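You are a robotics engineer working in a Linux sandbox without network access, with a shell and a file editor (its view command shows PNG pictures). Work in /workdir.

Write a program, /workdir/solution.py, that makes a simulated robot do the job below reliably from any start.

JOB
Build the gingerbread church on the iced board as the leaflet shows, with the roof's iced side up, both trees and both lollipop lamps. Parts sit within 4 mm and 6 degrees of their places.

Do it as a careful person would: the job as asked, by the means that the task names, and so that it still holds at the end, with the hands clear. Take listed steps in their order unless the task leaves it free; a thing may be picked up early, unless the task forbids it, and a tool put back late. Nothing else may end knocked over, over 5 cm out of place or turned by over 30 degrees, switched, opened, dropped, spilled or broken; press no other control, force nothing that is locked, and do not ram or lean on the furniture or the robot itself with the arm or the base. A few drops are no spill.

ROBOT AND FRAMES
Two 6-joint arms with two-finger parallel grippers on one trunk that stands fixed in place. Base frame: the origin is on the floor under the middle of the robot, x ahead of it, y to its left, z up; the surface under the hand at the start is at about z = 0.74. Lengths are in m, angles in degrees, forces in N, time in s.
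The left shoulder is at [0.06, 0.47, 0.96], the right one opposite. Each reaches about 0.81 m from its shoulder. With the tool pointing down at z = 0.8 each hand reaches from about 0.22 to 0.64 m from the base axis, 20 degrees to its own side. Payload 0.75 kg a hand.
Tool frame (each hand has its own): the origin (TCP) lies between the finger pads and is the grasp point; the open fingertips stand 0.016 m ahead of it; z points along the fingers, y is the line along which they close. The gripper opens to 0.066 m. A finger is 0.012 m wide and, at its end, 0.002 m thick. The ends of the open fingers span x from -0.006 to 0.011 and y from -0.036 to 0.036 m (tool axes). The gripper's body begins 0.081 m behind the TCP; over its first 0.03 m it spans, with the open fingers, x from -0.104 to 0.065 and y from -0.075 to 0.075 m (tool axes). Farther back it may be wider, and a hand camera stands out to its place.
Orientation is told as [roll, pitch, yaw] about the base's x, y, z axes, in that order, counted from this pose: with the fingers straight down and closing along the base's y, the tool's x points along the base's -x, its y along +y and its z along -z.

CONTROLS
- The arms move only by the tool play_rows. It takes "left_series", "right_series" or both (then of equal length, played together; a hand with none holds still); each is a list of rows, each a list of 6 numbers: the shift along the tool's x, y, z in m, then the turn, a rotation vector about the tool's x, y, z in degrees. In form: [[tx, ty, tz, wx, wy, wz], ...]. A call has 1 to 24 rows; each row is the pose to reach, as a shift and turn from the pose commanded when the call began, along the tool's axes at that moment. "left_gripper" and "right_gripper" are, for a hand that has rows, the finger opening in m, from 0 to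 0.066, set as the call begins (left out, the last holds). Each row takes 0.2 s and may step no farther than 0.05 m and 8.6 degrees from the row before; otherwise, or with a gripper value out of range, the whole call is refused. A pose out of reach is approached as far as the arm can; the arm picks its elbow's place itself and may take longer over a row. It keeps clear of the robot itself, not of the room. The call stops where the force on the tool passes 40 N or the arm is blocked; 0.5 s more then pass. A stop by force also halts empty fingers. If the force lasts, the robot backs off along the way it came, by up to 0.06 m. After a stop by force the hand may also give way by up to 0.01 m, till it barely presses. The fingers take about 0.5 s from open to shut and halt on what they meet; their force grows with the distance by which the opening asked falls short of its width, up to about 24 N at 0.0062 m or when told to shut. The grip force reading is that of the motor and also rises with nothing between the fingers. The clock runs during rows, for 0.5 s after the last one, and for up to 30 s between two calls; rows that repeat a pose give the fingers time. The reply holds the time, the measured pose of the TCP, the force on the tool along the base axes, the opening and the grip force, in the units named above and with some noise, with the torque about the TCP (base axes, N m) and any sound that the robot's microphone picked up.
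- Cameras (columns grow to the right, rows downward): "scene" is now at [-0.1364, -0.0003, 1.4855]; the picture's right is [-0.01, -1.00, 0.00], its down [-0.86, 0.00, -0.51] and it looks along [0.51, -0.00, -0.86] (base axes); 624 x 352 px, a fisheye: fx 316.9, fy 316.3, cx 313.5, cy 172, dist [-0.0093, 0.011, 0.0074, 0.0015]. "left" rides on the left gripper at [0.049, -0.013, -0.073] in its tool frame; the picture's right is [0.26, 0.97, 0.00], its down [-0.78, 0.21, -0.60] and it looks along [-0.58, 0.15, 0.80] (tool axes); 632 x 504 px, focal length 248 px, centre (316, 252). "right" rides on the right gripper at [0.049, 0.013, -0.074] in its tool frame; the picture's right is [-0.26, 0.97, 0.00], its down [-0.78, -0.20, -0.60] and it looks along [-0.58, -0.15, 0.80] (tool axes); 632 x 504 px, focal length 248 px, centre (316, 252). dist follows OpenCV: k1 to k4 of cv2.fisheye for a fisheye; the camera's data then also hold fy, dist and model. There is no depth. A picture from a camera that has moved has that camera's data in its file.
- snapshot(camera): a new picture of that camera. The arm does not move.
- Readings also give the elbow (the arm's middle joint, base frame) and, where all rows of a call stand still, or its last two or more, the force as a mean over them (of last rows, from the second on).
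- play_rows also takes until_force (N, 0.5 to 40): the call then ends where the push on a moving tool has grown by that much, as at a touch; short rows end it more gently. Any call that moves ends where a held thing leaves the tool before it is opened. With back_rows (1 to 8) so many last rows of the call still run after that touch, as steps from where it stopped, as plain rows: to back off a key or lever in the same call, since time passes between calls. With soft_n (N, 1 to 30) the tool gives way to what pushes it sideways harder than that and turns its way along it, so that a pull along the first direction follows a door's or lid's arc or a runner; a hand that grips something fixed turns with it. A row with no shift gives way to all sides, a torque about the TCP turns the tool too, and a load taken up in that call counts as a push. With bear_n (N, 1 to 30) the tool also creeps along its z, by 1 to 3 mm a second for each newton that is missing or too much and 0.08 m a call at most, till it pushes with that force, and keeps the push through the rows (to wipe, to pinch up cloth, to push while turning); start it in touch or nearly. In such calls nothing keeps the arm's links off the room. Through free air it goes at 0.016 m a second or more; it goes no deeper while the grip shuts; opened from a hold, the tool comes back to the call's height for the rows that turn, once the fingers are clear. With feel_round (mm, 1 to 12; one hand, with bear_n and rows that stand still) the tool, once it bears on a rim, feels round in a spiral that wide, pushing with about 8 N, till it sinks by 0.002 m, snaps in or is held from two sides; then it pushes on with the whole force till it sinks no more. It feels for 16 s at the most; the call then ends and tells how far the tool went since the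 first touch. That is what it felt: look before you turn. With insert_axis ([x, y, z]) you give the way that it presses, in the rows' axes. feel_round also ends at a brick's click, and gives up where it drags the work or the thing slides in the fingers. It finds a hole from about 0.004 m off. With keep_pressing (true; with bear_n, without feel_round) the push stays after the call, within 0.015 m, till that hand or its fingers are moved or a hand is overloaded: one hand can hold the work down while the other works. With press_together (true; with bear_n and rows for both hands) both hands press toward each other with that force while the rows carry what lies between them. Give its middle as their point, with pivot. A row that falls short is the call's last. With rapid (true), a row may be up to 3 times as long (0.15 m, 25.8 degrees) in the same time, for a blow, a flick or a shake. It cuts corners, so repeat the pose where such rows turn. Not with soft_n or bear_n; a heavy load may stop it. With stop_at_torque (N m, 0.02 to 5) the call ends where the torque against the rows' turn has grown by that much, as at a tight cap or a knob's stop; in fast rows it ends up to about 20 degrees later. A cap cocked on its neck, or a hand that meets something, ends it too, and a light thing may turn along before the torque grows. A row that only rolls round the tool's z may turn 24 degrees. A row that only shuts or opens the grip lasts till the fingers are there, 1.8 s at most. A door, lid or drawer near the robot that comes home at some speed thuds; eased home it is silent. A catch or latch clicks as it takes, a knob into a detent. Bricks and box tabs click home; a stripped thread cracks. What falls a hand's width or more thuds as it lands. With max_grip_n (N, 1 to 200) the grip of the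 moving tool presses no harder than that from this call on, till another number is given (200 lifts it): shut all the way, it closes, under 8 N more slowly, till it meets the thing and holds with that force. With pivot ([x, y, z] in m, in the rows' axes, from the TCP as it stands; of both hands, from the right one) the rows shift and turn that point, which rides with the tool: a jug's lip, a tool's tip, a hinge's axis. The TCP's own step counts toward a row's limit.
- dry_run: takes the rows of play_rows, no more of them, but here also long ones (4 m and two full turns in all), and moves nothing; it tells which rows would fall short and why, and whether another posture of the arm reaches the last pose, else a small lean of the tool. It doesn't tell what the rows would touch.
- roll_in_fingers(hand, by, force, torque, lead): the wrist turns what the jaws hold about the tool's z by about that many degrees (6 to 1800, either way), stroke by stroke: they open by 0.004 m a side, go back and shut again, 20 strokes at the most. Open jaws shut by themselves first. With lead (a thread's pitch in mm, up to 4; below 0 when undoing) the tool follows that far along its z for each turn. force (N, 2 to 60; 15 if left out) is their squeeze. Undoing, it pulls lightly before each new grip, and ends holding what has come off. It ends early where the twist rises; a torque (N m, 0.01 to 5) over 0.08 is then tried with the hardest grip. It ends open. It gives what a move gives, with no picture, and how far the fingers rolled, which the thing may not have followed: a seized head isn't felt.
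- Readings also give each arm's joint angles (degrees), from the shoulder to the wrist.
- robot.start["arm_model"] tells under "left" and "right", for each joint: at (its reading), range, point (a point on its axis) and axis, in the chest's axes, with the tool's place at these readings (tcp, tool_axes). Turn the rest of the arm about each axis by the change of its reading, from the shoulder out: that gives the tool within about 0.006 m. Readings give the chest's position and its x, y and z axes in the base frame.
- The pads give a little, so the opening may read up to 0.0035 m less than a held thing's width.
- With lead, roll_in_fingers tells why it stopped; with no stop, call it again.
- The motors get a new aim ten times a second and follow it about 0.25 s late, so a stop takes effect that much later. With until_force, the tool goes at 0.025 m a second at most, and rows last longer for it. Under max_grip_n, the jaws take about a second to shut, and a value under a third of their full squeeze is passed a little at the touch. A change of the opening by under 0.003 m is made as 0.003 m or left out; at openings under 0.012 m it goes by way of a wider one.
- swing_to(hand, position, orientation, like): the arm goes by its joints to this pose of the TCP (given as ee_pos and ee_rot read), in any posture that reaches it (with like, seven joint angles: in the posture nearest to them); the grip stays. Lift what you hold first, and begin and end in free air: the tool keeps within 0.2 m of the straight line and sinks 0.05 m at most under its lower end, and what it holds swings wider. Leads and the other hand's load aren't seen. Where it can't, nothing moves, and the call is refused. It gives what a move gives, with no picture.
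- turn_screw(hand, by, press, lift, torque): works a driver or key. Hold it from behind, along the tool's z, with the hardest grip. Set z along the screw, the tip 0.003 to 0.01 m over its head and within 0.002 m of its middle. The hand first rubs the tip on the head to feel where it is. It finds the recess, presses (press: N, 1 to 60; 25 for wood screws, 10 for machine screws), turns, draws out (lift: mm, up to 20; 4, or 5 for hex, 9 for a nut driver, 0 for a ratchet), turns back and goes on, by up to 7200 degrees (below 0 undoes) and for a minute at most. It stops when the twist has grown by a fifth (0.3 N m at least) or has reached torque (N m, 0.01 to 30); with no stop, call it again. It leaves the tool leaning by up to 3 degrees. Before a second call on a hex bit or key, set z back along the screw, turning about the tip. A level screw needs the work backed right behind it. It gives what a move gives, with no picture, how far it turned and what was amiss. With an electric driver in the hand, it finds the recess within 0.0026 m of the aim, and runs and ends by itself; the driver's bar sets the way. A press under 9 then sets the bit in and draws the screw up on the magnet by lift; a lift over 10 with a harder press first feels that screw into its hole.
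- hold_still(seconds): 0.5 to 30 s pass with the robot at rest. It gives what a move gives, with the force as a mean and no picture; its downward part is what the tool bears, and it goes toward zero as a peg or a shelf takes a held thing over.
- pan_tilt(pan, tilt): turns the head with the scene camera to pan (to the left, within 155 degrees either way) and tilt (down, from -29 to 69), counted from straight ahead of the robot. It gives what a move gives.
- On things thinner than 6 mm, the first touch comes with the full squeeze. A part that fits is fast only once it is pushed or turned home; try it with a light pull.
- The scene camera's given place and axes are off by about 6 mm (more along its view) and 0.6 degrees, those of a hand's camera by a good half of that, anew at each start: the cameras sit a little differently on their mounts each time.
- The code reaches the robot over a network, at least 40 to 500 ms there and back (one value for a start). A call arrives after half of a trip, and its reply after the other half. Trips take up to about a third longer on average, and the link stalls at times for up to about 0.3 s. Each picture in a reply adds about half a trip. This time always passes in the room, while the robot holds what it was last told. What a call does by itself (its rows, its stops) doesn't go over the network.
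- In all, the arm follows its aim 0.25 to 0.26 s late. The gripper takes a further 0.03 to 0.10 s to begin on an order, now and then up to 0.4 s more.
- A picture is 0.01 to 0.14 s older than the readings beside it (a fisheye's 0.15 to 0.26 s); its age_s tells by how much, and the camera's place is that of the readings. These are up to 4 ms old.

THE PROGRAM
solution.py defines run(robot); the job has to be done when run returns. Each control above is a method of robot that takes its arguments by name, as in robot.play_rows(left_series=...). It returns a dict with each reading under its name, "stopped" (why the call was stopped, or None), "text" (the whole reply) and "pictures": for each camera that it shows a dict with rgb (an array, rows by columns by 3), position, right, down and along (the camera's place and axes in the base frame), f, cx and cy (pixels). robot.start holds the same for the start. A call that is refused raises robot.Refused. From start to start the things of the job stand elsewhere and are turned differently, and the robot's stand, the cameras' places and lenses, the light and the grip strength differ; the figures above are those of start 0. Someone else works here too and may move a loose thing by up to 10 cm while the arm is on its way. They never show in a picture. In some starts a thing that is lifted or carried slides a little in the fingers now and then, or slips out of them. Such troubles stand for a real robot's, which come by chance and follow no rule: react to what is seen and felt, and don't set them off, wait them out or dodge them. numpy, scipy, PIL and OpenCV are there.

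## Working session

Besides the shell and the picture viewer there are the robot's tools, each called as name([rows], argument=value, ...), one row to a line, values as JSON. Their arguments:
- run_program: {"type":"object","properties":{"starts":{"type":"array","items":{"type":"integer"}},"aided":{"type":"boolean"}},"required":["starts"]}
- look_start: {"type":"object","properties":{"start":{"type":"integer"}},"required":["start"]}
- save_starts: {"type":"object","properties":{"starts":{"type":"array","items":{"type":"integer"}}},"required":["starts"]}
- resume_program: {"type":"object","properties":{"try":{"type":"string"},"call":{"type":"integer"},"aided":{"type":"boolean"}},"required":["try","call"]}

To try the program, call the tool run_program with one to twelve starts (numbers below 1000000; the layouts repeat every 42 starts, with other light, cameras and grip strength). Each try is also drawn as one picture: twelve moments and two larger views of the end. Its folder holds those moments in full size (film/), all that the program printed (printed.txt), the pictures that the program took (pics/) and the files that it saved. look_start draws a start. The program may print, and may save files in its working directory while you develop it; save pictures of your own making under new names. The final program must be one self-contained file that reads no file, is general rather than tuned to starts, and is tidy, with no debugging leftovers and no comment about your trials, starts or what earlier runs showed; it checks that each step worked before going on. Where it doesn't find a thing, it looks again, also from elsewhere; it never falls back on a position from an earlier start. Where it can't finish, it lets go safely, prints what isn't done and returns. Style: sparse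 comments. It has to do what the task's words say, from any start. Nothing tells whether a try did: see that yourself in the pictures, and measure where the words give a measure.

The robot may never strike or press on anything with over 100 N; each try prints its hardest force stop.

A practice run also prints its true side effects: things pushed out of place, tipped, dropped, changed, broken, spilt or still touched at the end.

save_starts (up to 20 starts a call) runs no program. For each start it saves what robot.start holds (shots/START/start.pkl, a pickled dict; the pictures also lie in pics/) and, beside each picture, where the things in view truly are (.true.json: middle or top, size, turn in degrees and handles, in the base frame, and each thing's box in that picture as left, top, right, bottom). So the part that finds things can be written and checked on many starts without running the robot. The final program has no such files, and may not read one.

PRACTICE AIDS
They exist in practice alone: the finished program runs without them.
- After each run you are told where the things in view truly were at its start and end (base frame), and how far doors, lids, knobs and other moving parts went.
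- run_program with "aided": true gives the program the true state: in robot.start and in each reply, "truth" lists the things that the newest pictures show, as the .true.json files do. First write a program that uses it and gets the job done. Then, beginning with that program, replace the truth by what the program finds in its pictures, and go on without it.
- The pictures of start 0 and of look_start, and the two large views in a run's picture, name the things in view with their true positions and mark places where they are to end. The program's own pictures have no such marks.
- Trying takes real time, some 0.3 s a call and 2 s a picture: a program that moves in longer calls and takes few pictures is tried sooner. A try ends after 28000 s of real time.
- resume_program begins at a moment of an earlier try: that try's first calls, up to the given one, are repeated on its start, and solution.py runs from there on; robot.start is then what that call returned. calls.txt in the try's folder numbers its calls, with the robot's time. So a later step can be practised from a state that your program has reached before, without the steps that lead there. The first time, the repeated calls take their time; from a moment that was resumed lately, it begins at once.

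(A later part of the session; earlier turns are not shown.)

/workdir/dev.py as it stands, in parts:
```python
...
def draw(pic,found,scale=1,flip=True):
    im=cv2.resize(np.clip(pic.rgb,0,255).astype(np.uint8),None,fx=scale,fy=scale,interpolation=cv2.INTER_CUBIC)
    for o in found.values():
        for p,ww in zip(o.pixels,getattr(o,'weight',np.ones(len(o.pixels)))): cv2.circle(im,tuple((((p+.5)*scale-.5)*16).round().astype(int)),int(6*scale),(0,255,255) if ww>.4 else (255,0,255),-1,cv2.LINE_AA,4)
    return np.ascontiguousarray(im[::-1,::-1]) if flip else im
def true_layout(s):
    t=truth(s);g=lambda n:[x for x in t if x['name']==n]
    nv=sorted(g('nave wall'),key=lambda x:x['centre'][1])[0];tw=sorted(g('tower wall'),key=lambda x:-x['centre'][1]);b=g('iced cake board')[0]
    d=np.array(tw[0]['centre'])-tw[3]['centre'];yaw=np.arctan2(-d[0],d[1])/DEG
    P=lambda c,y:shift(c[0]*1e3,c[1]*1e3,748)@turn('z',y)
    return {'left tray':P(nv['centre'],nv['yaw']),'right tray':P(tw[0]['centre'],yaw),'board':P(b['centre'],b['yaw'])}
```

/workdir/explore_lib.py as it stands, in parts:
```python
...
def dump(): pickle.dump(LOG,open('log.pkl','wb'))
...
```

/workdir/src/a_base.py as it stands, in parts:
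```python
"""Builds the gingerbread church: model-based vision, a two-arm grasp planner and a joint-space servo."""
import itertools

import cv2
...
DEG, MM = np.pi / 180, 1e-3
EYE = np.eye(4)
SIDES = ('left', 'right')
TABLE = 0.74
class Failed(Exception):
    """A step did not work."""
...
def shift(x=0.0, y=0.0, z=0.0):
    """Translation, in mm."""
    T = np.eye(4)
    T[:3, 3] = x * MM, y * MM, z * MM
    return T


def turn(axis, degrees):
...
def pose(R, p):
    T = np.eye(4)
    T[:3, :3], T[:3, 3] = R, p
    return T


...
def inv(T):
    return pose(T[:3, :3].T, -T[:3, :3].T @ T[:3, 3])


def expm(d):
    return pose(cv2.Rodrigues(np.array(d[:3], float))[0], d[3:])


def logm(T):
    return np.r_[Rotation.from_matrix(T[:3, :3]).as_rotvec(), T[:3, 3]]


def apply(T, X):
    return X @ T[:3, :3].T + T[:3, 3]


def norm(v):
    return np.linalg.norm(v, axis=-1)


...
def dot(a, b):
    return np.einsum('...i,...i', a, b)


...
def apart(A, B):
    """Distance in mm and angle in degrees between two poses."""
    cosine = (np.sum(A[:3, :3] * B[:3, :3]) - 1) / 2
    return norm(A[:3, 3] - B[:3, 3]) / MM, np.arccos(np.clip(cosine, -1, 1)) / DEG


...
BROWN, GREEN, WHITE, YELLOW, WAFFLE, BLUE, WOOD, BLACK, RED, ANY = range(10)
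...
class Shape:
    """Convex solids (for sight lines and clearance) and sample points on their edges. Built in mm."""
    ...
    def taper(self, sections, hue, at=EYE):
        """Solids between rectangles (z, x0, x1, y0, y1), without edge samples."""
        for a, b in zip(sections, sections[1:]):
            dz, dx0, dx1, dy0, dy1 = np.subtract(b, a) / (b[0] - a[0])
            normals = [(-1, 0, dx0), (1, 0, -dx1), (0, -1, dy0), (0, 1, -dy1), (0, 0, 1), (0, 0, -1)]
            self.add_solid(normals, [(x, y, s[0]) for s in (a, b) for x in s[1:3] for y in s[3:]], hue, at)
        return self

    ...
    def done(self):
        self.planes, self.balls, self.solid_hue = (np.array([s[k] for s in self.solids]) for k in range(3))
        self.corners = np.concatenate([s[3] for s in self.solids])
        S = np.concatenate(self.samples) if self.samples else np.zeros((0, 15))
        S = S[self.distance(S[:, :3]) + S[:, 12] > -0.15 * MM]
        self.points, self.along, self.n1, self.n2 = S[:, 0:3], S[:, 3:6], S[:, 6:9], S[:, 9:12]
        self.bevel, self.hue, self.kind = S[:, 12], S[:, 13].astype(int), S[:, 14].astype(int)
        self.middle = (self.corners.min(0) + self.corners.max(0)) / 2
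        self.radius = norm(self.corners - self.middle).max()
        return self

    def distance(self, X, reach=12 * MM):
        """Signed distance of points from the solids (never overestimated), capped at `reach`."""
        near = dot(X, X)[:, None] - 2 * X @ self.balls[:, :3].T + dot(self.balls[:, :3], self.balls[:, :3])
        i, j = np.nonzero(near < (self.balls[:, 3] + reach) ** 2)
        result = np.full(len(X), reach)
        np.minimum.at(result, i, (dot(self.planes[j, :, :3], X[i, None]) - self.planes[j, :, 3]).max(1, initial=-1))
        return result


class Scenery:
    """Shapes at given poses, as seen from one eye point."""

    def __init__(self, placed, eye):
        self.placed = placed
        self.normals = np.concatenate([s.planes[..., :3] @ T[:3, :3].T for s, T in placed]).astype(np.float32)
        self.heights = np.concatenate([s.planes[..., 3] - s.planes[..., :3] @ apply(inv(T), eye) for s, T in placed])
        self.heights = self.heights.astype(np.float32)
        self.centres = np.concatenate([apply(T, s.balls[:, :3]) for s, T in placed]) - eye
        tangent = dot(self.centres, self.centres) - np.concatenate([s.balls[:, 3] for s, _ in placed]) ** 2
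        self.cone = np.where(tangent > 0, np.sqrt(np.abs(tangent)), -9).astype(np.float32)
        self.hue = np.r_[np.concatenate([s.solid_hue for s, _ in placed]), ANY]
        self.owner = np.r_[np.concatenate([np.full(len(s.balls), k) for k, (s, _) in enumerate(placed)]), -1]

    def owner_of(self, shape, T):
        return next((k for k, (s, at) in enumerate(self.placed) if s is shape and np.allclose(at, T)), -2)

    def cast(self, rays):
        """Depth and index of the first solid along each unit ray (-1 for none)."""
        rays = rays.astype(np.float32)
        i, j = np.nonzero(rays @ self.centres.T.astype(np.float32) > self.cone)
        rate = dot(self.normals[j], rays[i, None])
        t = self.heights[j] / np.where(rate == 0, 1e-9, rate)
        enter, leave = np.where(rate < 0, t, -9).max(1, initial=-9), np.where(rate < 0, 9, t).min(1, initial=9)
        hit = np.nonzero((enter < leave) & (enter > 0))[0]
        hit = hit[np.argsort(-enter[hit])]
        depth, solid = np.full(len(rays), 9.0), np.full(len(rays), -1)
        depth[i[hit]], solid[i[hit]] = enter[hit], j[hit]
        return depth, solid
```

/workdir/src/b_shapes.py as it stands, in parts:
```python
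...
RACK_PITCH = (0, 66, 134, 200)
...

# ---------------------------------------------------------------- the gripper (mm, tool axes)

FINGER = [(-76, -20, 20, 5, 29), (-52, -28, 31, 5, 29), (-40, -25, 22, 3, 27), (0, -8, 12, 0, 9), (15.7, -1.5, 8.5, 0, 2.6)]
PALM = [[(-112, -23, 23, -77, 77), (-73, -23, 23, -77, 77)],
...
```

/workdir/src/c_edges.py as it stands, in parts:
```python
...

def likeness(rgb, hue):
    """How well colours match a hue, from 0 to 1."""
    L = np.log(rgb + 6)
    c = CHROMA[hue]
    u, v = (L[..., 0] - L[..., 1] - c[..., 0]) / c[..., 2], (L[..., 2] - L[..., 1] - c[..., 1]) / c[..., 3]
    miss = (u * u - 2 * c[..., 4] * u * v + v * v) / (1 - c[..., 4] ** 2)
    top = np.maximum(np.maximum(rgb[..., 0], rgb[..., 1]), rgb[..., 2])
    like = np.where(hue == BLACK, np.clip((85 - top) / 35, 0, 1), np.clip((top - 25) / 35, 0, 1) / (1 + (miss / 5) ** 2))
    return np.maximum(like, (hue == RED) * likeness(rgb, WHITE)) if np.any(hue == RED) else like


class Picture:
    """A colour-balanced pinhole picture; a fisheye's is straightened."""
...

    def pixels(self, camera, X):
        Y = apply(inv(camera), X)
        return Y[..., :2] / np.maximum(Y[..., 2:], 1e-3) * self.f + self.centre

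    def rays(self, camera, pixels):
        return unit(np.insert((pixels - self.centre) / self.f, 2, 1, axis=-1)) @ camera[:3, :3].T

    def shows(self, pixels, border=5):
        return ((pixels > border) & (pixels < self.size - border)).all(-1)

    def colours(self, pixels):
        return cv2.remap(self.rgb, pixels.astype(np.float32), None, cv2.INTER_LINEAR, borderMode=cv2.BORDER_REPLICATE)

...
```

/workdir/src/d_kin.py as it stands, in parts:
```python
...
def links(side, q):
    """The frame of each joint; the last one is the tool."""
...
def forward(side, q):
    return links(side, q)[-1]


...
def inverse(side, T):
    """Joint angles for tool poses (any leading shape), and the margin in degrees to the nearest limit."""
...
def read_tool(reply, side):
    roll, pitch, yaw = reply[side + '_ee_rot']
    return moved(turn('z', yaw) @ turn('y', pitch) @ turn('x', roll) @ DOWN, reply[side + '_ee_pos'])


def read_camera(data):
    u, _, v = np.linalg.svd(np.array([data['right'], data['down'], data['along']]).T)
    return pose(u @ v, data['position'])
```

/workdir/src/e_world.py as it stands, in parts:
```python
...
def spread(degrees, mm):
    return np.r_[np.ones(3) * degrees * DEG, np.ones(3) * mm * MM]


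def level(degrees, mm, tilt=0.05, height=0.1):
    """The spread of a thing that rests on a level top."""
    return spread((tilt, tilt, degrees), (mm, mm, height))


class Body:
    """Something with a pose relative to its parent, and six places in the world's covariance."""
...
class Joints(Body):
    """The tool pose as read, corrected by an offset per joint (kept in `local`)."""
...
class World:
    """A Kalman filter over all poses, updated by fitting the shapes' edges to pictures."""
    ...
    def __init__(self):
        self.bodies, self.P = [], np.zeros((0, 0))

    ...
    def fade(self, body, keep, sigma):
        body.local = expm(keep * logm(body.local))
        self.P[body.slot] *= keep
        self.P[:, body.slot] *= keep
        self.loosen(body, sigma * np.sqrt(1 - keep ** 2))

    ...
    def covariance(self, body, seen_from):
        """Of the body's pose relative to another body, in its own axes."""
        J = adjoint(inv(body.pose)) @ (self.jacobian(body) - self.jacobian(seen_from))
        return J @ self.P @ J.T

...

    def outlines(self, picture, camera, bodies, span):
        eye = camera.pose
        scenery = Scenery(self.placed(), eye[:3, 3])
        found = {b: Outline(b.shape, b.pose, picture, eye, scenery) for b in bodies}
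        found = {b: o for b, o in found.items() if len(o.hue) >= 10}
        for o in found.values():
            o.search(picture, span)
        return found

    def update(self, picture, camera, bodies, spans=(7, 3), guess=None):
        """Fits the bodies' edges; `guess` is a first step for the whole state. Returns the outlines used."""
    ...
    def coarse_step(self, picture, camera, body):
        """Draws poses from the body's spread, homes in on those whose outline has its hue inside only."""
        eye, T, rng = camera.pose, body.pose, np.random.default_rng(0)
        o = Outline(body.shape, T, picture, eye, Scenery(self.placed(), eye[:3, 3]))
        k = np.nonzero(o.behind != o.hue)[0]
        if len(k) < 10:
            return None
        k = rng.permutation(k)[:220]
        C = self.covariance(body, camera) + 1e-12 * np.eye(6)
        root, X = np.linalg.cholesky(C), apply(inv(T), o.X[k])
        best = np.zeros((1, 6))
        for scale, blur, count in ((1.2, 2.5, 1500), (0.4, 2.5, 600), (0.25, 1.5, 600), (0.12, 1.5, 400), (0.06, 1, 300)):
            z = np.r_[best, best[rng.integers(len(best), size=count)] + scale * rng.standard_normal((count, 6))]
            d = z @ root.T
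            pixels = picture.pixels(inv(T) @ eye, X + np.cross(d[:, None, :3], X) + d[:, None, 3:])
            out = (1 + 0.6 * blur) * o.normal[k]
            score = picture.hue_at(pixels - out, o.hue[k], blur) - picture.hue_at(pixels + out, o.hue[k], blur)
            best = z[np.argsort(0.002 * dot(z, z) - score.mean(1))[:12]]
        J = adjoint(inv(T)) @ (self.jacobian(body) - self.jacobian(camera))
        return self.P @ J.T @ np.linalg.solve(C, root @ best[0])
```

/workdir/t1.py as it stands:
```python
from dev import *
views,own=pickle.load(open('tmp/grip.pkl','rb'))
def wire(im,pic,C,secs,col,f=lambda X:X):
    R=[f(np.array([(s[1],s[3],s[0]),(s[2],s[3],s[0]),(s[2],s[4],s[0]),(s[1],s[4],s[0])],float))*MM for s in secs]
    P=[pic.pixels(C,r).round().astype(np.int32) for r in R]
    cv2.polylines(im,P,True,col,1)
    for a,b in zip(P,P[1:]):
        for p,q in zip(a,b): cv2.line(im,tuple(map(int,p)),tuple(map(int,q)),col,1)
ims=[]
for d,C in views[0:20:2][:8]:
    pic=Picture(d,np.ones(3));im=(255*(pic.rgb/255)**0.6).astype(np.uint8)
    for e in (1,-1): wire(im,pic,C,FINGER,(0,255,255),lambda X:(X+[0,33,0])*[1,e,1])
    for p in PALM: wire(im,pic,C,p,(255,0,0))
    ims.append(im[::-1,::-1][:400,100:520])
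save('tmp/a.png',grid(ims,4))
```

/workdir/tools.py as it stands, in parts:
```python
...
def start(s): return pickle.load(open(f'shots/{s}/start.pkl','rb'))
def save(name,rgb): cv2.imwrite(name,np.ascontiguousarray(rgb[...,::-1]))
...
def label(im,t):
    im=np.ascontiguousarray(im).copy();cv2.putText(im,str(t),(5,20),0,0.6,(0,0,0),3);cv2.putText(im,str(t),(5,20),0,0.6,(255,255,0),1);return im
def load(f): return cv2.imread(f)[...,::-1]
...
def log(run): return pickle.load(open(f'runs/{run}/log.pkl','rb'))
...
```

View /workdir/tmp/a.png

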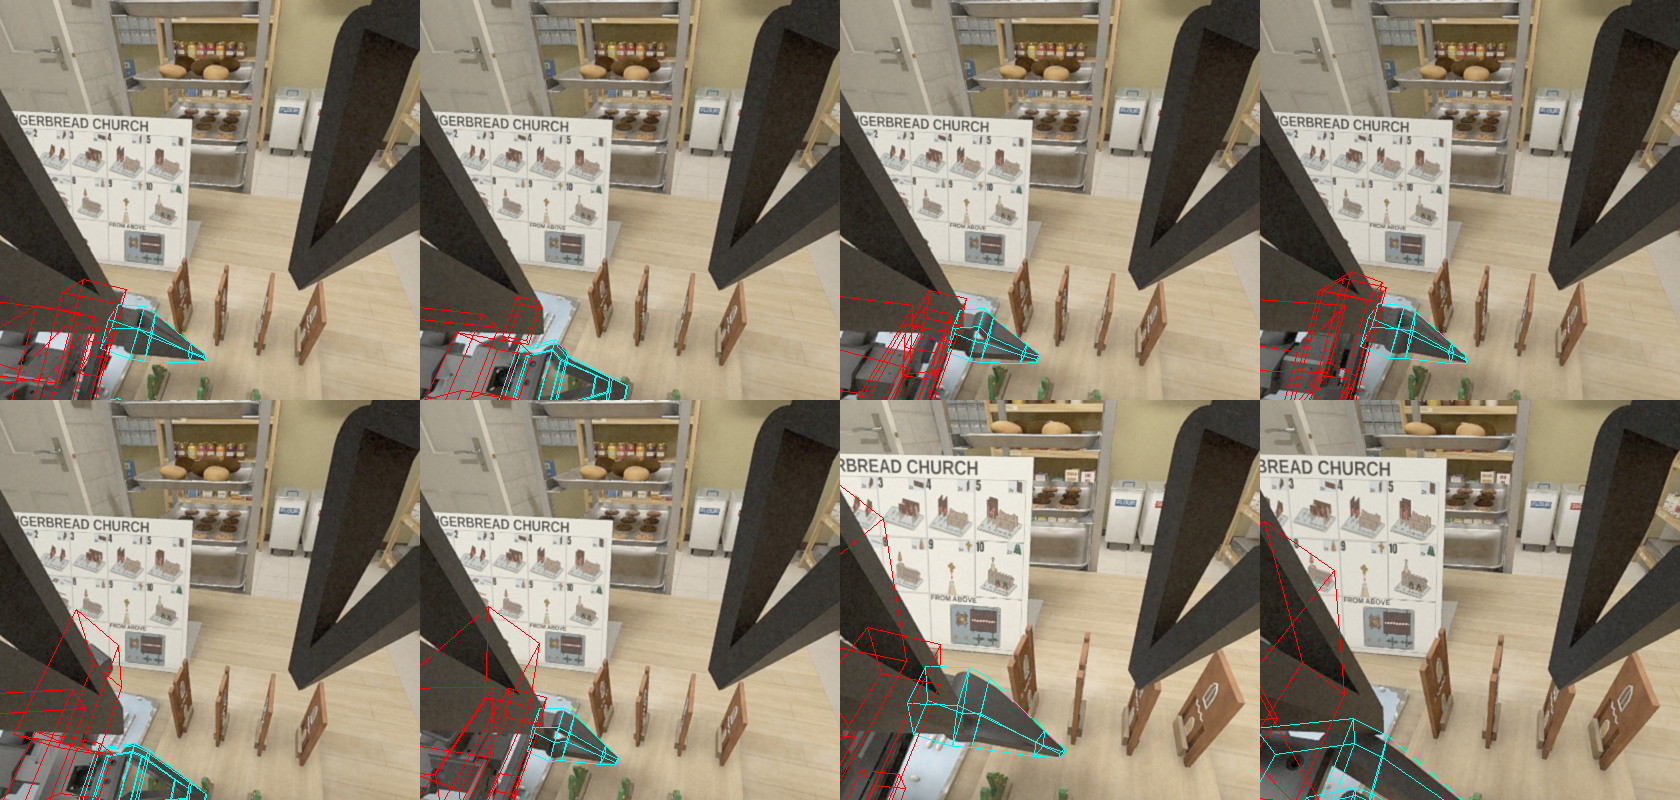

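```bash
cd /workdir && sed -i 's/views\[0:20:2\]\[:8\]/[views[i] for i in (0,2,4,5,7,9,12,15)]/; s/\[:400,100:520\]/[200:,0:420]/; s/grid(ims,4)/grid(ims,4)/' t1.py && python3 t1.py
```

```text
(no output)
```

View /workdir/tmp/a.png

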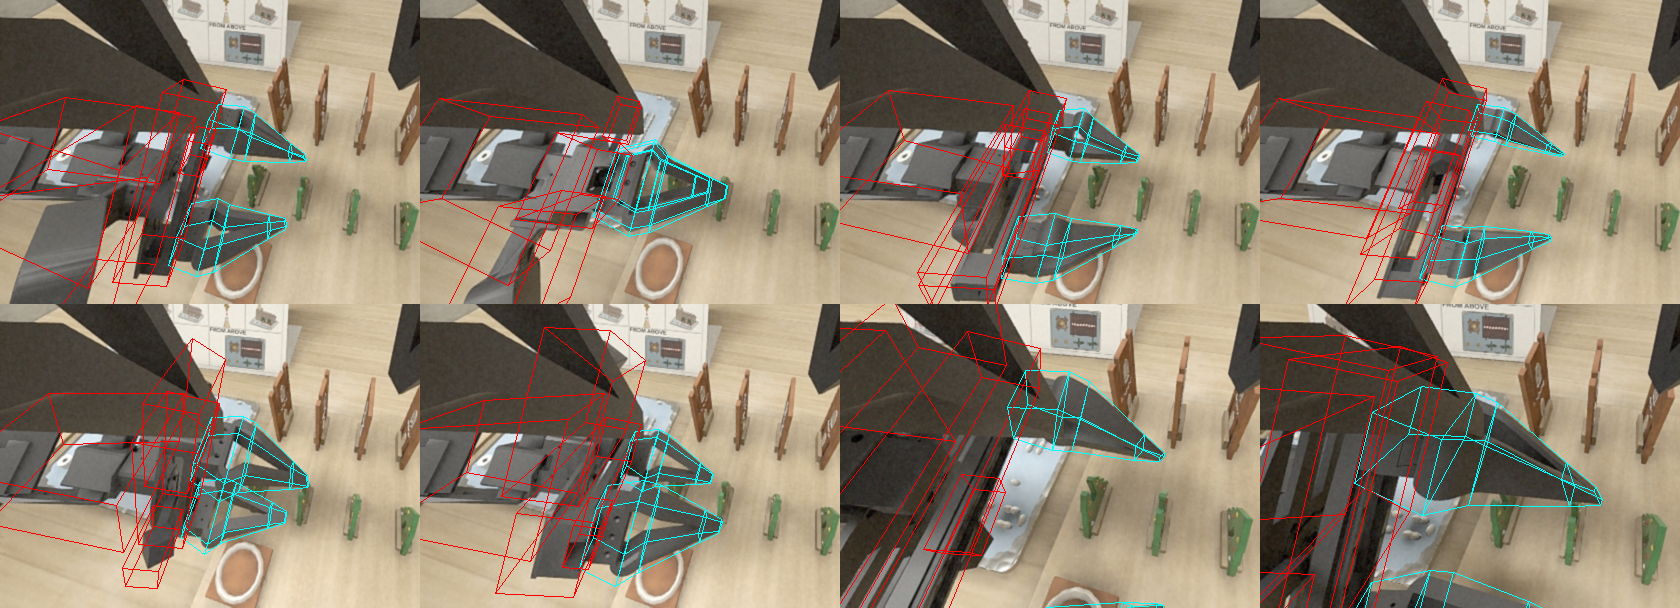

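```bash
cd /workdir && python3 - <<'E'
import numpy as np
V=np.load('tmp/V.npy');ax=[np.arange(-140,90,2.),np.arange(-110,111,2.),np.arange(-260,26,2.)]
for x in (-120,-110,-100,-90,-80,-70,-60,-50,-40,-30,30,40,50,60,66):
    S=V[np.argmin(abs(ax[0]-x))]
    out=[]
    for z in (-80,-90,-100,-110,-120,-140,-160):
        r=ax[1][S[:,np.argmin(abs(ax[2]-z))]]
        out.append('%4d..%4d'%(r.min(),r.max()) if len(r) else ' '*10)
    print('%5d'%x,'|'.join(out))
E
```

```text
 -120           |          |          |  28..  30| -10..  30| -76..  44| -96.. 102
 -110           |          | -10..   2| -20..  36| -34..  38| -86..  80|-108..  98
 -100           |          | -22..  26| -50..  54| -70..  72| -86..  90|-110.. 110
  -90           |          | -22..  20| -42..  76| -68..  54|-106..  84|-110.. 106
  -80           |          |   2..  36| -60..  70| -60..  34|-110.. 100|-110..  98
  -70           |          |  28..  60| -14..  74| -40..  30|-110.. 110|-110.. 110
  -60           |  62..  64|  28..  82|   2..  94| -22..  90|-110.. 110|-110.. 110
  -50   36..  36|  32..  74|  30..  84| -90..  94|-102.. 100|-110.. 110|-110.. 110
  -40   24..  32| -26..  46|  -6..  86| -92..  96| -94..  36|-110.. 110|-110.. 110
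  -30  -60..  14| -60..  36| -26..  86| -22..  96| -34..  38| -84..  98|-110.. 106
   30  -58..  68| -28..  86| -84..  92| -98.. -32|          | 100.. 110|-110.. 100
   40  -32..  48| -68..  60|          |  88..  92|  88..  94|-108.. 110|-110.. 108
   50  -40..   6| -28..  38|          | -96.. -70|-102..-102|-110.. -78|-110.. -72
   60  -18..   8|  -2..   4|          | -96.. -74| -94.. -78|-110.. 110|-110.. 110
   66           | -50..  42|          | -96.. -54| -92..  94|-110.. 102|-110.. 110
```

```bash
cd /workdir && python3 - <<'E'
p='/workdir/src/b_shapes.py';s=open(p).read()
s=s[:s.index('\n\n# ---------------------------------------------------------------- the gripper')]
s+='''

# ---------------------------------------------------------------- the robot (mm; sections z, x0, x1, y0, y1)

FINGER = [(-76, -20, 20, 5, 29), (-52, -28, 31, 5, 29), (-40, -25, 22, 3, 27), (0, -8, 12, 0, 9), (15.7, -1.5, 8.5, 0, 2.6)]
PALM = [[(-112, -23, 23, -77, 77), (-73, -23, 23, -77, 77)], [(-96, 23, 66, -17, 17), (-76, 23, 66, -17, 17)],
        [(-140, -116, -20, -32, 32), (-90, -104, -20, -28, 28)], [(-205, -32, 32, -32, 32), (-112, -50, 36, -34, 34)]]


def robot_part(*stacks):
    """A shape with a skin of points (x, y, z, padding) for clearance checks, denser toward the fingertips."""
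    s, skin = Shape(), []
    for sections in stacks:
        s.taper(sections, BLACK)
        z, table = sections[-1][0], np.array(sections, float)
        while z >= sections[0][0]:
            gap = 4.5 if -12 < z < 20 else 9 if -70 < z < 20 else 20
            x0, x1, y0, y1 = (np.interp(z, table[:, 0], table[:, k]) for k in range(1, 5))
            xs, ys = (np.linspace(a, b, int(np.ceil((b - a) / gap)) + 1) for a, b in ((x0, x1), (y0, y1)))
            skin += [(x, y, z, 0.45 * (gap - 4.5)) for x in xs for y in ys if x in (x0, x1) or y in (y0, y1) or z == table[-1, 0]]
            z -= gap
    s.skin = np.array(skin) * MM
    return s.done()


def link_part(start, end, radius):
    s = Shape().taper([(p[1], p[0] - radius, p[0] + radius, -radius, radius) for p in (start, end)], BLACK).done()
    s.skin = np.array([(x, 0, z, 1.25 * radius) for x, z in np.linspace(start, end, 9)]) * MM
    return s


FINGERS = robot_part(FINGER), robot_part([(z, x0, x1, -y1, -y0) for z, x0, x1, y0, y1 in FINGER])
PALM_SHAPE, UPPER_ARM_SHAPE, FOREARM_SHAPE = robot_part(*PALM), link_part((0, 0), (10, 320), 32), link_part((0, -10), (0, 315), 30)
'''
open(p,'w').write(s)
E
cat > t1.py <<'E'
from dev import *
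print([len(f.skin) for f in FINGERS],len(PALM_SHAPE.skin))
def wood(d):
    pic=Picture(d,np.ones(3));cam=read_camera(d)
    g=np.stack(np.meshgrid(np.arange(.3,.65,.006),np.arange(-.45,.55,.006),[.745]),-1).reshape(-1,3)
    p=pic.pixels(cam,g);p=p[pic.shows(p)]
    if len(p)<100: return np.full(4,np.nan)
    C=pic.colours(p[:,None])[:,0];C=C[C.max(1)>80];L=np.log(C+6);c=np.c_[L[:,0]-L[:,1],L[:,2]-L[:,1]]
    m=np.array([.24,-.38])
    for r in (.2,.12,.08,.06):
        k=norm((c-m)*[1.5,1])<r
        if k.sum()<10: return np.full(4,np.nan)
        m=np.median(c[k],0)
    return np.r_[m,np.median(C[k,1]),k.sum()]
R=np.array([[wood(start(s)['pictures'][c]) for c in ('scene','left','right')] for s in range(50)])
for c in range(3): print(np.nanpercentile(R[:,c],[0,10,50,90,100],axis=0).T, np.isnan(R[:,c,0]).sum())
print(np.nanstd(R[:,1]-R[:,2],0))
E
python3 t1.py
```

```text
[212, 212] 234
[[   0.11    0.15    0.18    0.22    0.23]
 [  -0.36   -0.34   -0.31   -0.26   -0.25]
 [ 122.65  132.38  143.43  158.44  172.4 ]
 [ 460.   4135.   5183.5  5711.   6114.  ]] 0
[[   0.14    0.16    0.19    0.23    0.28]
 [  -0.38   -0.34   -0.31   -0.28   -0.24]
 [ 106.59  121.98  139.    154.09  165.69]
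 [  38.   1708.9  2295.   2945.9  3336.  ]] 0
[[   0.09    0.14    0.18    0.21    0.3 ]
 [  -0.38   -0.34   -0.31   -0.27   -0.25]
 [ 121.05  130.2   144.98  157.43  183.68]
 [1747.   2073.   2811.   3447.5  3706.  ]] 0
[  0.04   0.03  15.67 653.08]
```

```bash
cd /workdir && python3 - <<'E'
p='/workdir/src/a_base.py';s=open(p).read()
old=s[s.index("        self.radius = norm(self.corners - self.middle).max()\n"):s.index("class Scenery:")]
new='''        self.radius = norm(self.corners - self.middle).max()
        grid = 12 * MM * np.stack(np.meshgrid(range(-6, 7), range(-3, 4), range(11)), -1).reshape(-1, 3)
        sparse = self.points[np.unique((self.points / (4 * MM)).round(), axis=0, return_index=True)[1]]
        self.skin = np.insert(np.r_[sparse, grid[self.distance(grid) < -MM]], 3, 0, axis=1)
        return self

    def distance(self, X, reach=12 * MM):
        """Signed distance of points from the solids (never overestimated), capped at `reach`."""
        result = np.broadcast_to(reach, len(X)).copy()
        if len(X):
            centres, radii = self.balls[:, :3], self.balls[:, 3]
            k = np.nonzero(norm(centres - np.clip(centres, X.min(0), X.max(0))) < radii + result.max())[0]
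            near = dot(X, X)[:, None] - 2 * X @ centres[k].T + dot(centres[k], centres[k])
            i, j = np.nonzero(near < (radii[k] + result[:, None]) ** 2)
            planes = self.planes[k[j]]
            np.minimum.at(result, i, (np.einsum('ijk,ik->ij', planes[..., :3], X[i]) - planes[..., 3]).max(1, initial=-1))
        return result

    def clearance(self, skin, T=EYE, reach=25):
        """The least distance in mm between the solids and a skin at the pose T."""
        return (self.distance(apply(T, skin[:, :3]), reach * MM + skin[:, 3]) - skin[:, 3]).min() / MM


class Obstacles(Shape):
    """The solids of several placed shapes."""

    def __init__(self, placed):
        super().__init__()
        planes = [s.planes[..., :3] @ T[:3, :3].T for s, T in placed]
        self.planes = np.concatenate([np.dstack([n, s.planes[..., 3] + n @ T[:3, 3]]) for n, (s, T) in zip(planes, placed)])
        self.balls = np.concatenate([placed_skin(s.balls, T) for s, T in placed])


def placed_skin(skin, T):
    return np.c_[apply(T, skin[:, :3]), skin[:, 3]]


'''
s=s.replace(old,new)
open(p,'w').write(s)

p='/workdir/src/b_shapes.py';s=open(p).read()
s=s.replace('''    s.skin = np.array(skin) * MM
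    return s.done()''','''    s.done().skin = np.array(skin) * MM
    return s''')
s+='''

def gripper(tool, opening):
    return [(PALM_SHAPE, tool), (FINGERS[0], tool @ shift(y=opening / 2)), (FINGERS[1], tool @ shift(y=-opening / 2))]


@functools.lru_cache(None)
def gripper_skin(opening):
    return np.concatenate([placed_skin(s.skin, T) for s, T in gripper(EYE, opening)])
'''
open(p,'w').write(s)
p='/workdir/src/a_base.py';s=open(p).read()
s=s.replace("import itertools\n","import functools\nimport itertools\n");open(p,'w').write(s)

p='/workdir/src/e_world.py';s=open(p).read()
s=s.replace("self.bodies, self.P = [], np.zeros((0, 0))","self.bodies, self.hands, self.P = [], [], np.zeros((0, 0))")
s=s.replace("scenery = Scenery(self.placed(), eye[:3, 3])","scenery = self.scenery(eye)")
s=s.replace("Scenery(self.placed(), eye[:3, 3]))","self.scenery(eye))")
s=s.replace('''    def outlines(self''','''    def scenery(self, eye):
        return Scenery(self.placed() + [s for hand in self.hands for s in hand.placed()], eye[:3, 3])

    def outlines(self''')
open(p,'w').write(s)
p='/workdir/src/c_edges.py';s=open(p).read()
s=s.replace('''    def pixels(self, camera, X):''','''    def balance(self, camera):
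        """The gains that give the table top its usual colour."""
        top = np.stack(np.meshgrid(np.arange(0.3, 0.65, 0.006), np.arange(-0.45, 0.55, 0.006), [TABLE]), -1)
        pixels = self.pixels(camera, top.reshape(-1, 3))
        L = np.log(self.colours(pixels[:, None])[self.shows(pixels), 0] + 6)
        L, wood = L[L.max(1) > 4.4], np.log(WOOD_RGB + 6)
        found = wood
        for radius in (0.2, 0.12, 0.08, 0.06):
            off = L - found
            near = np.hypot(1.5 * (off[:, 0] - off[:, 1]), off[:, 2] - off[:, 1]) < radius
            if near.sum() < 200:
                return np.ones(3)
            found = np.median(L[near] - L[near, 1:2], axis=0) + np.median(L[near, 1])
        return WOOD_RGB / (np.exp(found) - 6)

    def pixels(self, camera, X):''')
s=s.replace('''

def likeness''','''
WOOD_RGB = np.array([172.0, 142, 102.5])


def likeness''',1)
open(p,'w').write(s)
E
cat > src/f_hand.py <<'E'


# ---------------------------------------------------------------- one arm

class Hand:
    """An arm with its calibration, its friction model and the pose last commanded."""

    RESIDUAL = spread(0.06, 0.35)
    WIDE = 66

    def __init__(self, world, side, reply):
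        self.world, self.side = world, side
        self.joints = Joints(world, side)
        self.tool = Body(world, 'tool', self.joints, EYE, self.RESIDUAL)
        self.mount = inv(read_tool(reply, side)) @ read_camera(reply['pictures'][side])
        self.camera = Body(world, 'camera', self.tool, self.mount, spread(0.5, (3, 3, 5)))
        self.joints.q = self.command = inverse(side, read_tool(reply, side))[0]
        self.held, self.opening, self.asked = None, self.WIDE, self.WIDE
        # Per joint: sag and drag (the command's lead over the joint is sag +- drag), and their covariance.
        self.lead = np.array([[0, -0.65, -0.25, 0, 0, 0], [0.18, 0.55, 0.3, 0.2, 0.15, 0.3]]).T * DEG
        self.lead_P = np.tile(np.diag([0.3, 0.15]) ** 2, (6, 1, 1)) * DEG ** 2
        world.hands.append(self)

    @property
    def q(self):
        return self.joints.q + self.joints.local

    def read(self, tool):
        travel = apart(forward(self.side, self.joints.q), tool)
        self.joints.q = inverse(self.side, tool)[0]
        self.world.fade(self.tool, np.exp(-(travel[0] / 150 + travel[1] / 40)), self.RESIDUAL)

    def solve(self, T):
        return inverse(self.side, T @ inv(self.tool.local))

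    def placed(self):
        frames = links(self.side, self.q)
        return [(UPPER_ARM_SHAPE, frames[1]), (FOREARM_SHAPE, frames[2])] + gripper(self.tool.pose, self.opening)

    def skin(self, q, opening=None, loaded=True):
        frames = links(self.side, q)
        parts = [(UPPER_ARM_SHAPE.skin[3:], frames[1]), (FOREARM_SHAPE.skin, frames[2]),
                 (gripper_skin(round(opening or self.opening)), frames[5] @ self.tool.local)]
        if self.held and loaded:
            parts.append((self.held.shape.skin, frames[5] @ self.tool.local @ self.held.local))
        return np.concatenate([placed_skin(*p) for p in parts])

    def learn(self, direction, travel):
        """Updates the friction model of the joints that have just slid to a stop."""
        self.lead_P[:, 0, 0] += (0.01 * norm(travel)) ** 2 + (0.02 * DEG) ** 2
        for j in np.nonzero(direction * travel > 0.25 * DEG)[0]:
            h, P = np.array([1, direction[j]]), self.lead_P[j]
            gain = P @ h / (h @ P @ h + (0.08 * DEG) ** 2)
            self.lead[j] += gain * np.clip(self.command[j] - self.joints.q[j] - h @ self.lead[j], -0.6 * DEG, 0.6 * DEG)
            P -= np.outer(gain, h @ P)


def eased(count):
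    """Progress from 0 to 1 in steps of at most 1 / count, slower at both ends."""
    steps = np.r_[0.3, 0.65, np.ones(max(0, int(np.ceil(count - 2.05)))), 0.65, 0.3, 0.15] if count > 1 else np.array([0.6, 0.4])
    return np.cumsum(steps) / steps.sum()


def between(A, B, t):
    return pose(A[:3, :3] @ expm(t * logm(inv(A) @ B))[:3, :3], A[:3, 3] + t * (B[:3, 3] - A[:3, 3]))


class Motion:
    """Plays joint paths as rows and keeps the readings."""

    def __init__(self, robot):
        self.robot, self.world, self.reply = robot, World(), robot.start
        self.hands = [Hand(self.world, side, robot.start) for side in SIDES]

    def other(self, hand):
        return self.hands[hand is self.hands[0]]

    def note(self, reply):
        self.reply = reply
        for hand in self.hands:
            hand.read(read_tool(reply, hand.side))
            hand.opening = reply[hand.side + '_opening'] / MM

    def anchor(self, hand, q):
        """An absolute move, after which the commanded pose is known."""
        T = forward(hand.side, q)
        angles = Rotation.from_matrix((T @ DOWN)[:3, :3]).as_euler('xyz', degrees=True)
        self.note(self.robot.swing_to(hand=hand.side, position=T[:3, 3].tolist(), orientation=angles.tolist()))
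        hand.command = q

    def play(self, hand, commands, opening=None, **options):
        """Returns whether all rows were played."""
        if opening is not None:
            hand.asked, options[hand.side + '_gripper'] = opening, float(opening * MM)
        for k in range(0, len(commands), 24):
            chunk, origin = commands[k:k + 24], inv(forward(hand.side, hand.command))
            twists = [logm(origin @ forward(hand.side, q)) for q in chunk]
            rows = [np.r_[t[3:], t[:3] / DEG].tolist() for t in twists]
            self.note(self.robot.play_rows(**{hand.side + '_series': rows}, **options))
            if self.reply['stopped'] or 'out of reach' in self.reply['text']:
                hand.command = hand.joints.q
                return False
            hand.command = chunk[-1]
        return True

    def follow(self, hand, path, hold=1, **options):
        """Plays true joint angles, leading each joint by its sag and by its drag the way it is going."""
        path = np.array([hand.q, *path]) - hand.joints.local
        direction, directions, turning = np.zeros(6), [], path[0].copy()
        for k in range(1, len(path)):
            ahead = path[min(k + 1, len(path) - 1)] - path[k - 1]
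            new = np.where(np.abs(ahead) > 0.02 * DEG, np.sign(ahead), direction)
            turning, direction = np.where(new != direction, path[k - 1], turning), new
            directions.append(direction)
        commands = list(path[1:] + hand.lead[:, 0] + np.array(directions) * hand.lead[:, 1])
        if not self.play(hand, commands + commands[-1:] * hold, **options):
            return False
        hand.learn(direction, hand.joints.q - turning)
        return True

    def joint_path(self, hand, corners, pace):
        path = []
        for a, b in zip([hand.q] + corners, corners):
            poses = [forward(hand.side, a + t * (b - a)) for t in np.linspace(0, 1, 7)]
            mm, degrees = 6 * np.max([apart(A, B) for A, B in zip(poses, poses[1:])], axis=0)
            path += [a + t * (b - a) for t in eased(max(mm / pace, max(degrees, np.abs(b - a).max() / DEG) / 7))]
        return path

    def line_path(self, hand, A, B, pace):
        mm, degrees = apart(A, B)
        path, margin = hand.solve(np.array([between(A, B, t) for t in eased(max(mm / pace, degrees / 4))]))
        if margin.min() < -5 or np.abs(np.diff([hand.q, *path], axis=0)).max() > 25 * DEG:
            raise Failed('a straight move is out of reach')
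        return list(path)

    def line(self, hand, T, pace=12, **options):
        return self.follow(hand, self.line_path(hand, hand.tool.pose, T, pace), **options)

    def grip(self, hand, opening, rows=2, **options):
        self.play(hand, [hand.command] * rows, opening, **options)
E
cat > t1.py <<'E'
from dev import *
class R: pass
acc={h:[] for h in range(9)};ims=[]
for s in list(range(0,42,2)):
    r=R();r.start=start(s);M=Motion(r);W=M.world;L=true_layout(s)
    B={k:Body(W,k,None,T,level(.3,.5)) for k,T in L.items()}
    parts=[]
    for tray,items in (('left tray',[('nave wall',0,0),('nave wall',0,66),('gable',0,134),('gable',0,200),('roof panel',-170,134),('roof panel',-170,200)]),
      ('right tray',[(k,x,-y) for x,ks in ((0,['lower tower wall']*2+['upper tower wall']*2),(-115,['lower tree half']*2+['upper tree half']*2)) for k,y in zip(ks,RACK_PITCH)])):
        parts+=[Body(W,k,B[tray],shift(x,y),spread(.3,.3)) for k,x,y in items]
    parts+=[Body(W,'candy cane',B['left tray'],shift(-170,66,13),spread(.3,.5)),Body(W,'cross',B['right tray'],shift(-230,-185,12)@turn('z',90),spread(2,.5))]
    for h in M.hands:
        d=r.start['pictures'][h.side];g=Picture(d,np.ones(3)).balance(h.camera.pose);pic=Picture(d,g)
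        g=W.coarse_step(pic,h.camera,B['board']);f=W.update(pic,h.camera,parts+list(B.values()),spans=(9,7,3),guess=g)
        print(s,h.side,' '.join('%.1f'%b.fit for b in f))
        if len(ims)<6: ims.append(draw(pic,f))
        if np.mean([b.fit for b in f])<.3: continue
        eye=h.camera.pose;px=np.stack(np.meshgrid(np.arange(0,632,2.),np.arange(0,504,2.)),-1);sc=W.scenery(eye)
        so=np.concatenate([sc.cast(x)[1] for x in np.array_split(pic.rays(eye,px.reshape(-1,2)),20)]).reshape(px.shape[:2]);hue=sc.hue[so]
        for k in acc:
            m=cv2.erode((hue==k).astype(np.uint8),np.ones((2,2) if k in(WHITE,YELLOW,RED) else (3,3),np.uint8))>0
            acc[k].append(pic.rgb[::2,::2][m])
save('tmp/a.png',grid(ims,3));pickle.dump(acc,open('tmp/col.pkl','wb'))
E
python3 t1.py | head -20
```

```text
0 left 0.8 0.8 0.7 0.4 0.7 0.8 0.7 0.3 0.3 0.6
0 right 0.7 0.8 0.8 0.6 0.7 0.8 0.7 0.7 0.3 0.4 0.6
2 left 0.6 0.6 0.6 0.7 0.6 0.2 0.3 0.6
2 right 0.8 0.7 0.7 0.8 0.7 0.7 0.4 0.7 0.4 0.4 0.6
4 left 0.7 0.6 0.7 0.7 0.6 0.7 0.0 0.2 0.5 0.7 0.7 0.6 0.3 0.5 0.6
4 right 0.7 0.7 0.5 0.3 0.6
6 left 0.7 0.7 0.7 0.8 0.7 0.3 0.6
6 right 0.7 0.7 0.7 0.8 0.7 0.7 0.7 0.7 0.3 0.3 0.6
8 left 0.8 0.8 0.8 0.8 0.8 0.7 0.3 0.6 0.7
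8 right 0.7 0.8 0.7 0.8 0.7 0.7 0.6 0.7 0.3 0.4 0.6
10 left 0.7 0.7 0.7 0.8 0.6 0.7 0.6 0.7 0.6 0.3 0.6 0.6
10 right 0.7 0.7 0.8 0.8 0.8 0.7 0.6 0.7 0.7 0.4 0.7
12 left 0.7 0.8 0.8 0.8 0.6 0.8 0.7 0.4 0.6
12 right 0.7 0.7 0.7 0.7 0.7 0.7 0.8 0.7 0.5 0.6
14 left 0.7 0.6 0.7 0.8 0.6 0.7 0.7 0.7 0.2 0.6 0.6
14 right 0.7 0.8 0.8 0.8 0.8 0.7 0.8 0.8 0.4 0.7
16 left 0.7 0.8 0.8 0.8 0.6 0.7 0.6 0.6 0.8 0.7 0.4 0.6 0.6
16 right 0.7 0.8 0.8 0.7 0.8 0.7 0.7 0.7 0.5 0.7
18 left 0.8 0.8 0.8 0.8 0.7 0.7 0.7 0.5 0.3 0.6
18 right 0.8 0.7 0.7 0.7 0.8 0.8 0.7 0.7 0.7 0.4 0.6
```

View /workdir/tmp/a.png

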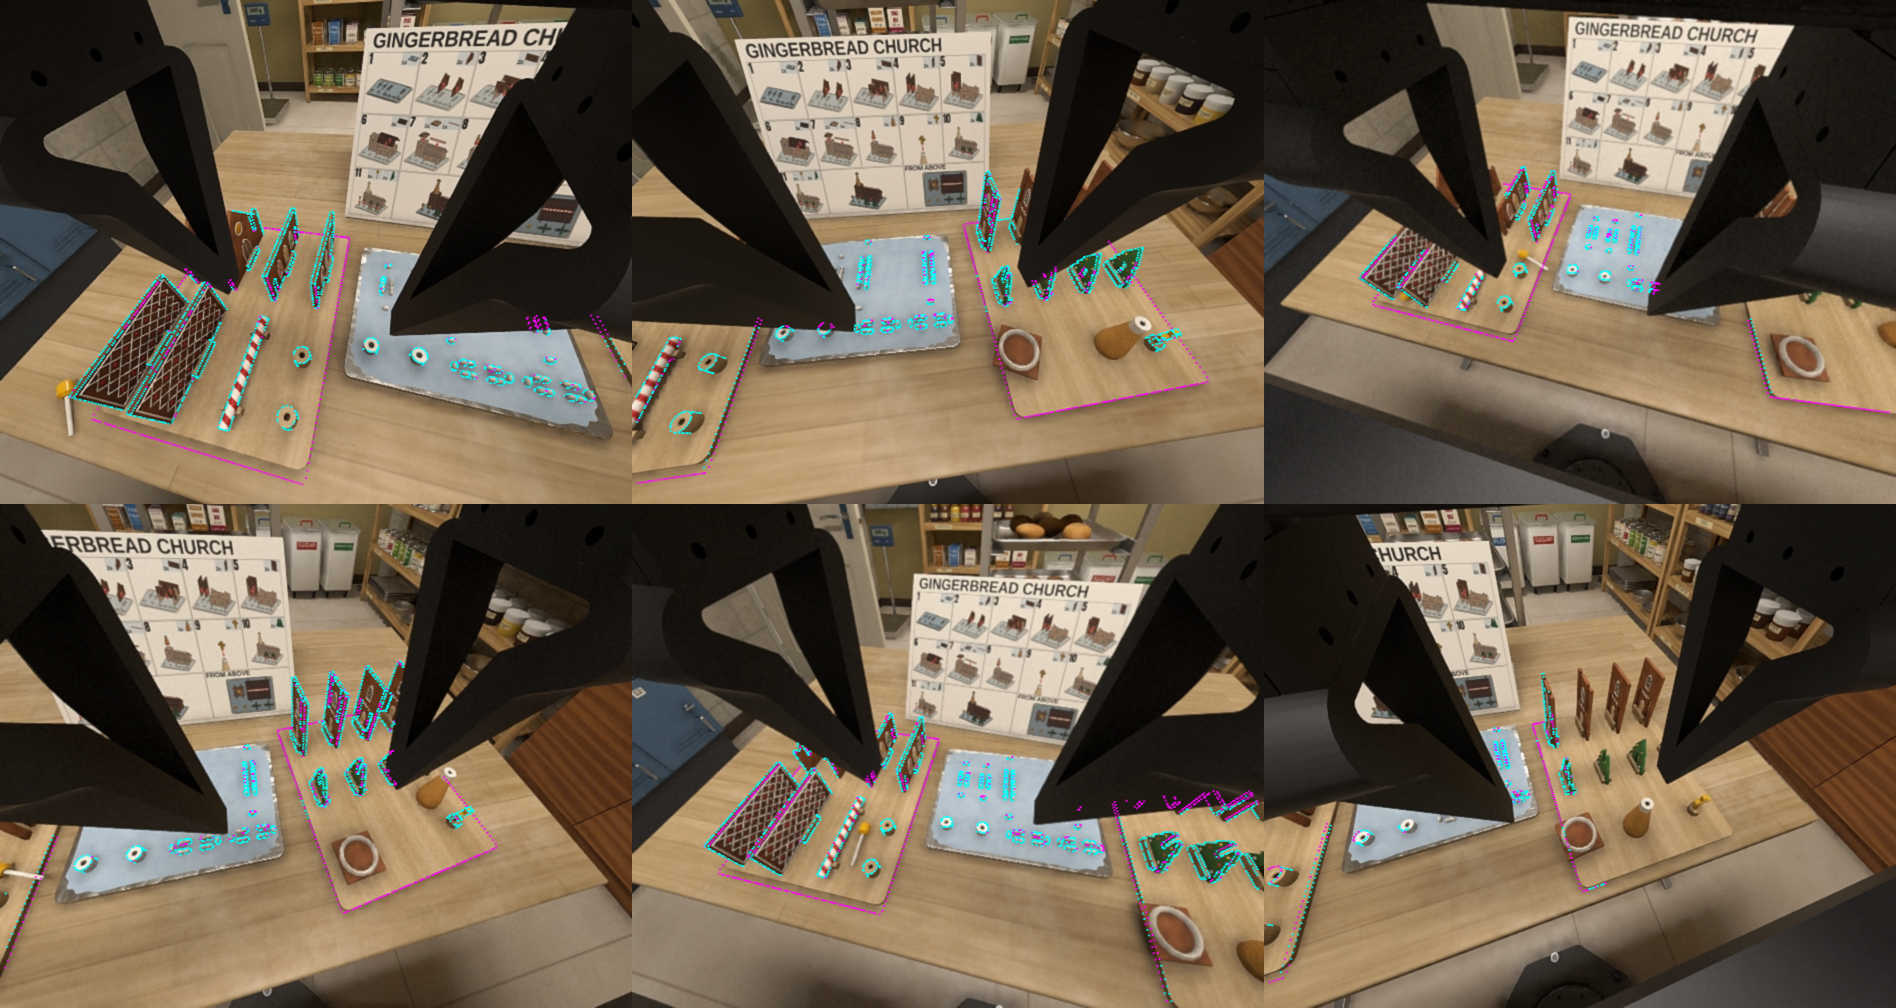

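```bash
cd /workdir && cat > t2.py <<'E'
from dev import *
acc=pickle.load(open('tmp/col.pkl','rb'));ims=[]
names='BROWN GREEN WHITE YELLOW WAFFLE BLUE WOOD BLACK RED'.split()
for k in acc:
    C=np.concatenate(acc[k])
    if not len(C): continue
    L=np.log(C+6);u,v=L[:,0]-L[:,1],L[:,2]-L[:,1]
    print(names[k],len(C),'u',np.percentile(u,[5,25,50,75,95]),'v',np.percentile(v,[5,25,50,75,95]),'top',np.percentile(C.max(1),[5,50,95]).round(),'like',likeness(C,k).mean().round(2))
    H=np.histogram2d(v,u,bins=(100,100),range=((-2.2,.4),(-1,1.6)))[0];im=cv2.resize((255*(H/H.max())**.35).astype(np.uint8),None,fx=4,fy=4,interpolation=0);im=np.dstack([im]*3)
    for j,c in enumerate(CHROMA[:9]):
        a=np.linspace(0,6.3,40);x=np.cos(a);y=c[4]*x+np.sqrt(1-c[4]**2)*np.sin(a)
        P=np.c_[(c[0]+2.24*c[2]*x+1)/2.6*400,(c[1]+2.24*c[3]*y+2.2)/2.6*400]
        if j in(k,WOOD): cv2.polylines(im,[P.astype(np.int32)],True,(255,0,0) if j==k else (0,255,0),1)
    ims.append(label(im,names[k]))
save('tmp/a.png',grid(ims,4))
E
python3 t2.py
```

```text
BROWN 89065 u [0.1  0.19 0.4  0.53 0.6 ] v [-0.62 -0.48 -0.3  -0.17 -0.1 ] top [ 56.  92. 155.] like 0.61
GREEN 7665 u [-0.51 -0.43 -0.35 -0.18  0.08] v [-0.75 -0.66 -0.62 -0.58 -0.47] top [ 53.  71. 107.] like 0.88
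WHITE 12550 u [0.   0.03 0.04 0.05 0.07] v [-0.11 -0.09 -0.07 -0.06 -0.03] top [100. 182. 243.] like 0.97
YELLOW 766 u [0.24 0.27 0.29 0.34 0.38] v [-1.86 -1.32 -1.04 -0.86 -0.61] top [116. 181. 232.] like 0.93
BLUE 192346 u [-0.07 -0.06 -0.06 -0.05  0.06] v [-0.09  0.02  0.03  0.04  0.05] top [132. 191. 233.] like 0.88
WOOD 335082 u [0.16 0.18 0.19 0.2  0.3 ] v [-0.42 -0.33 -0.31 -0.29 -0.24] top [114. 177. 218.] like 0.91
BLACK 1131644 u [0.04 0.09 0.13 0.17 0.25] v [-0.38 -0.23 -0.18 -0.12 -0.06] top [ 10.  28. 181.] like 0.8
RED 4427 u [0.04 0.07 0.21 0.69 1.17] v [-0.21 -0.11 -0.08 -0.07 -0.05] top [164. 218. 258.] like 0.83
```

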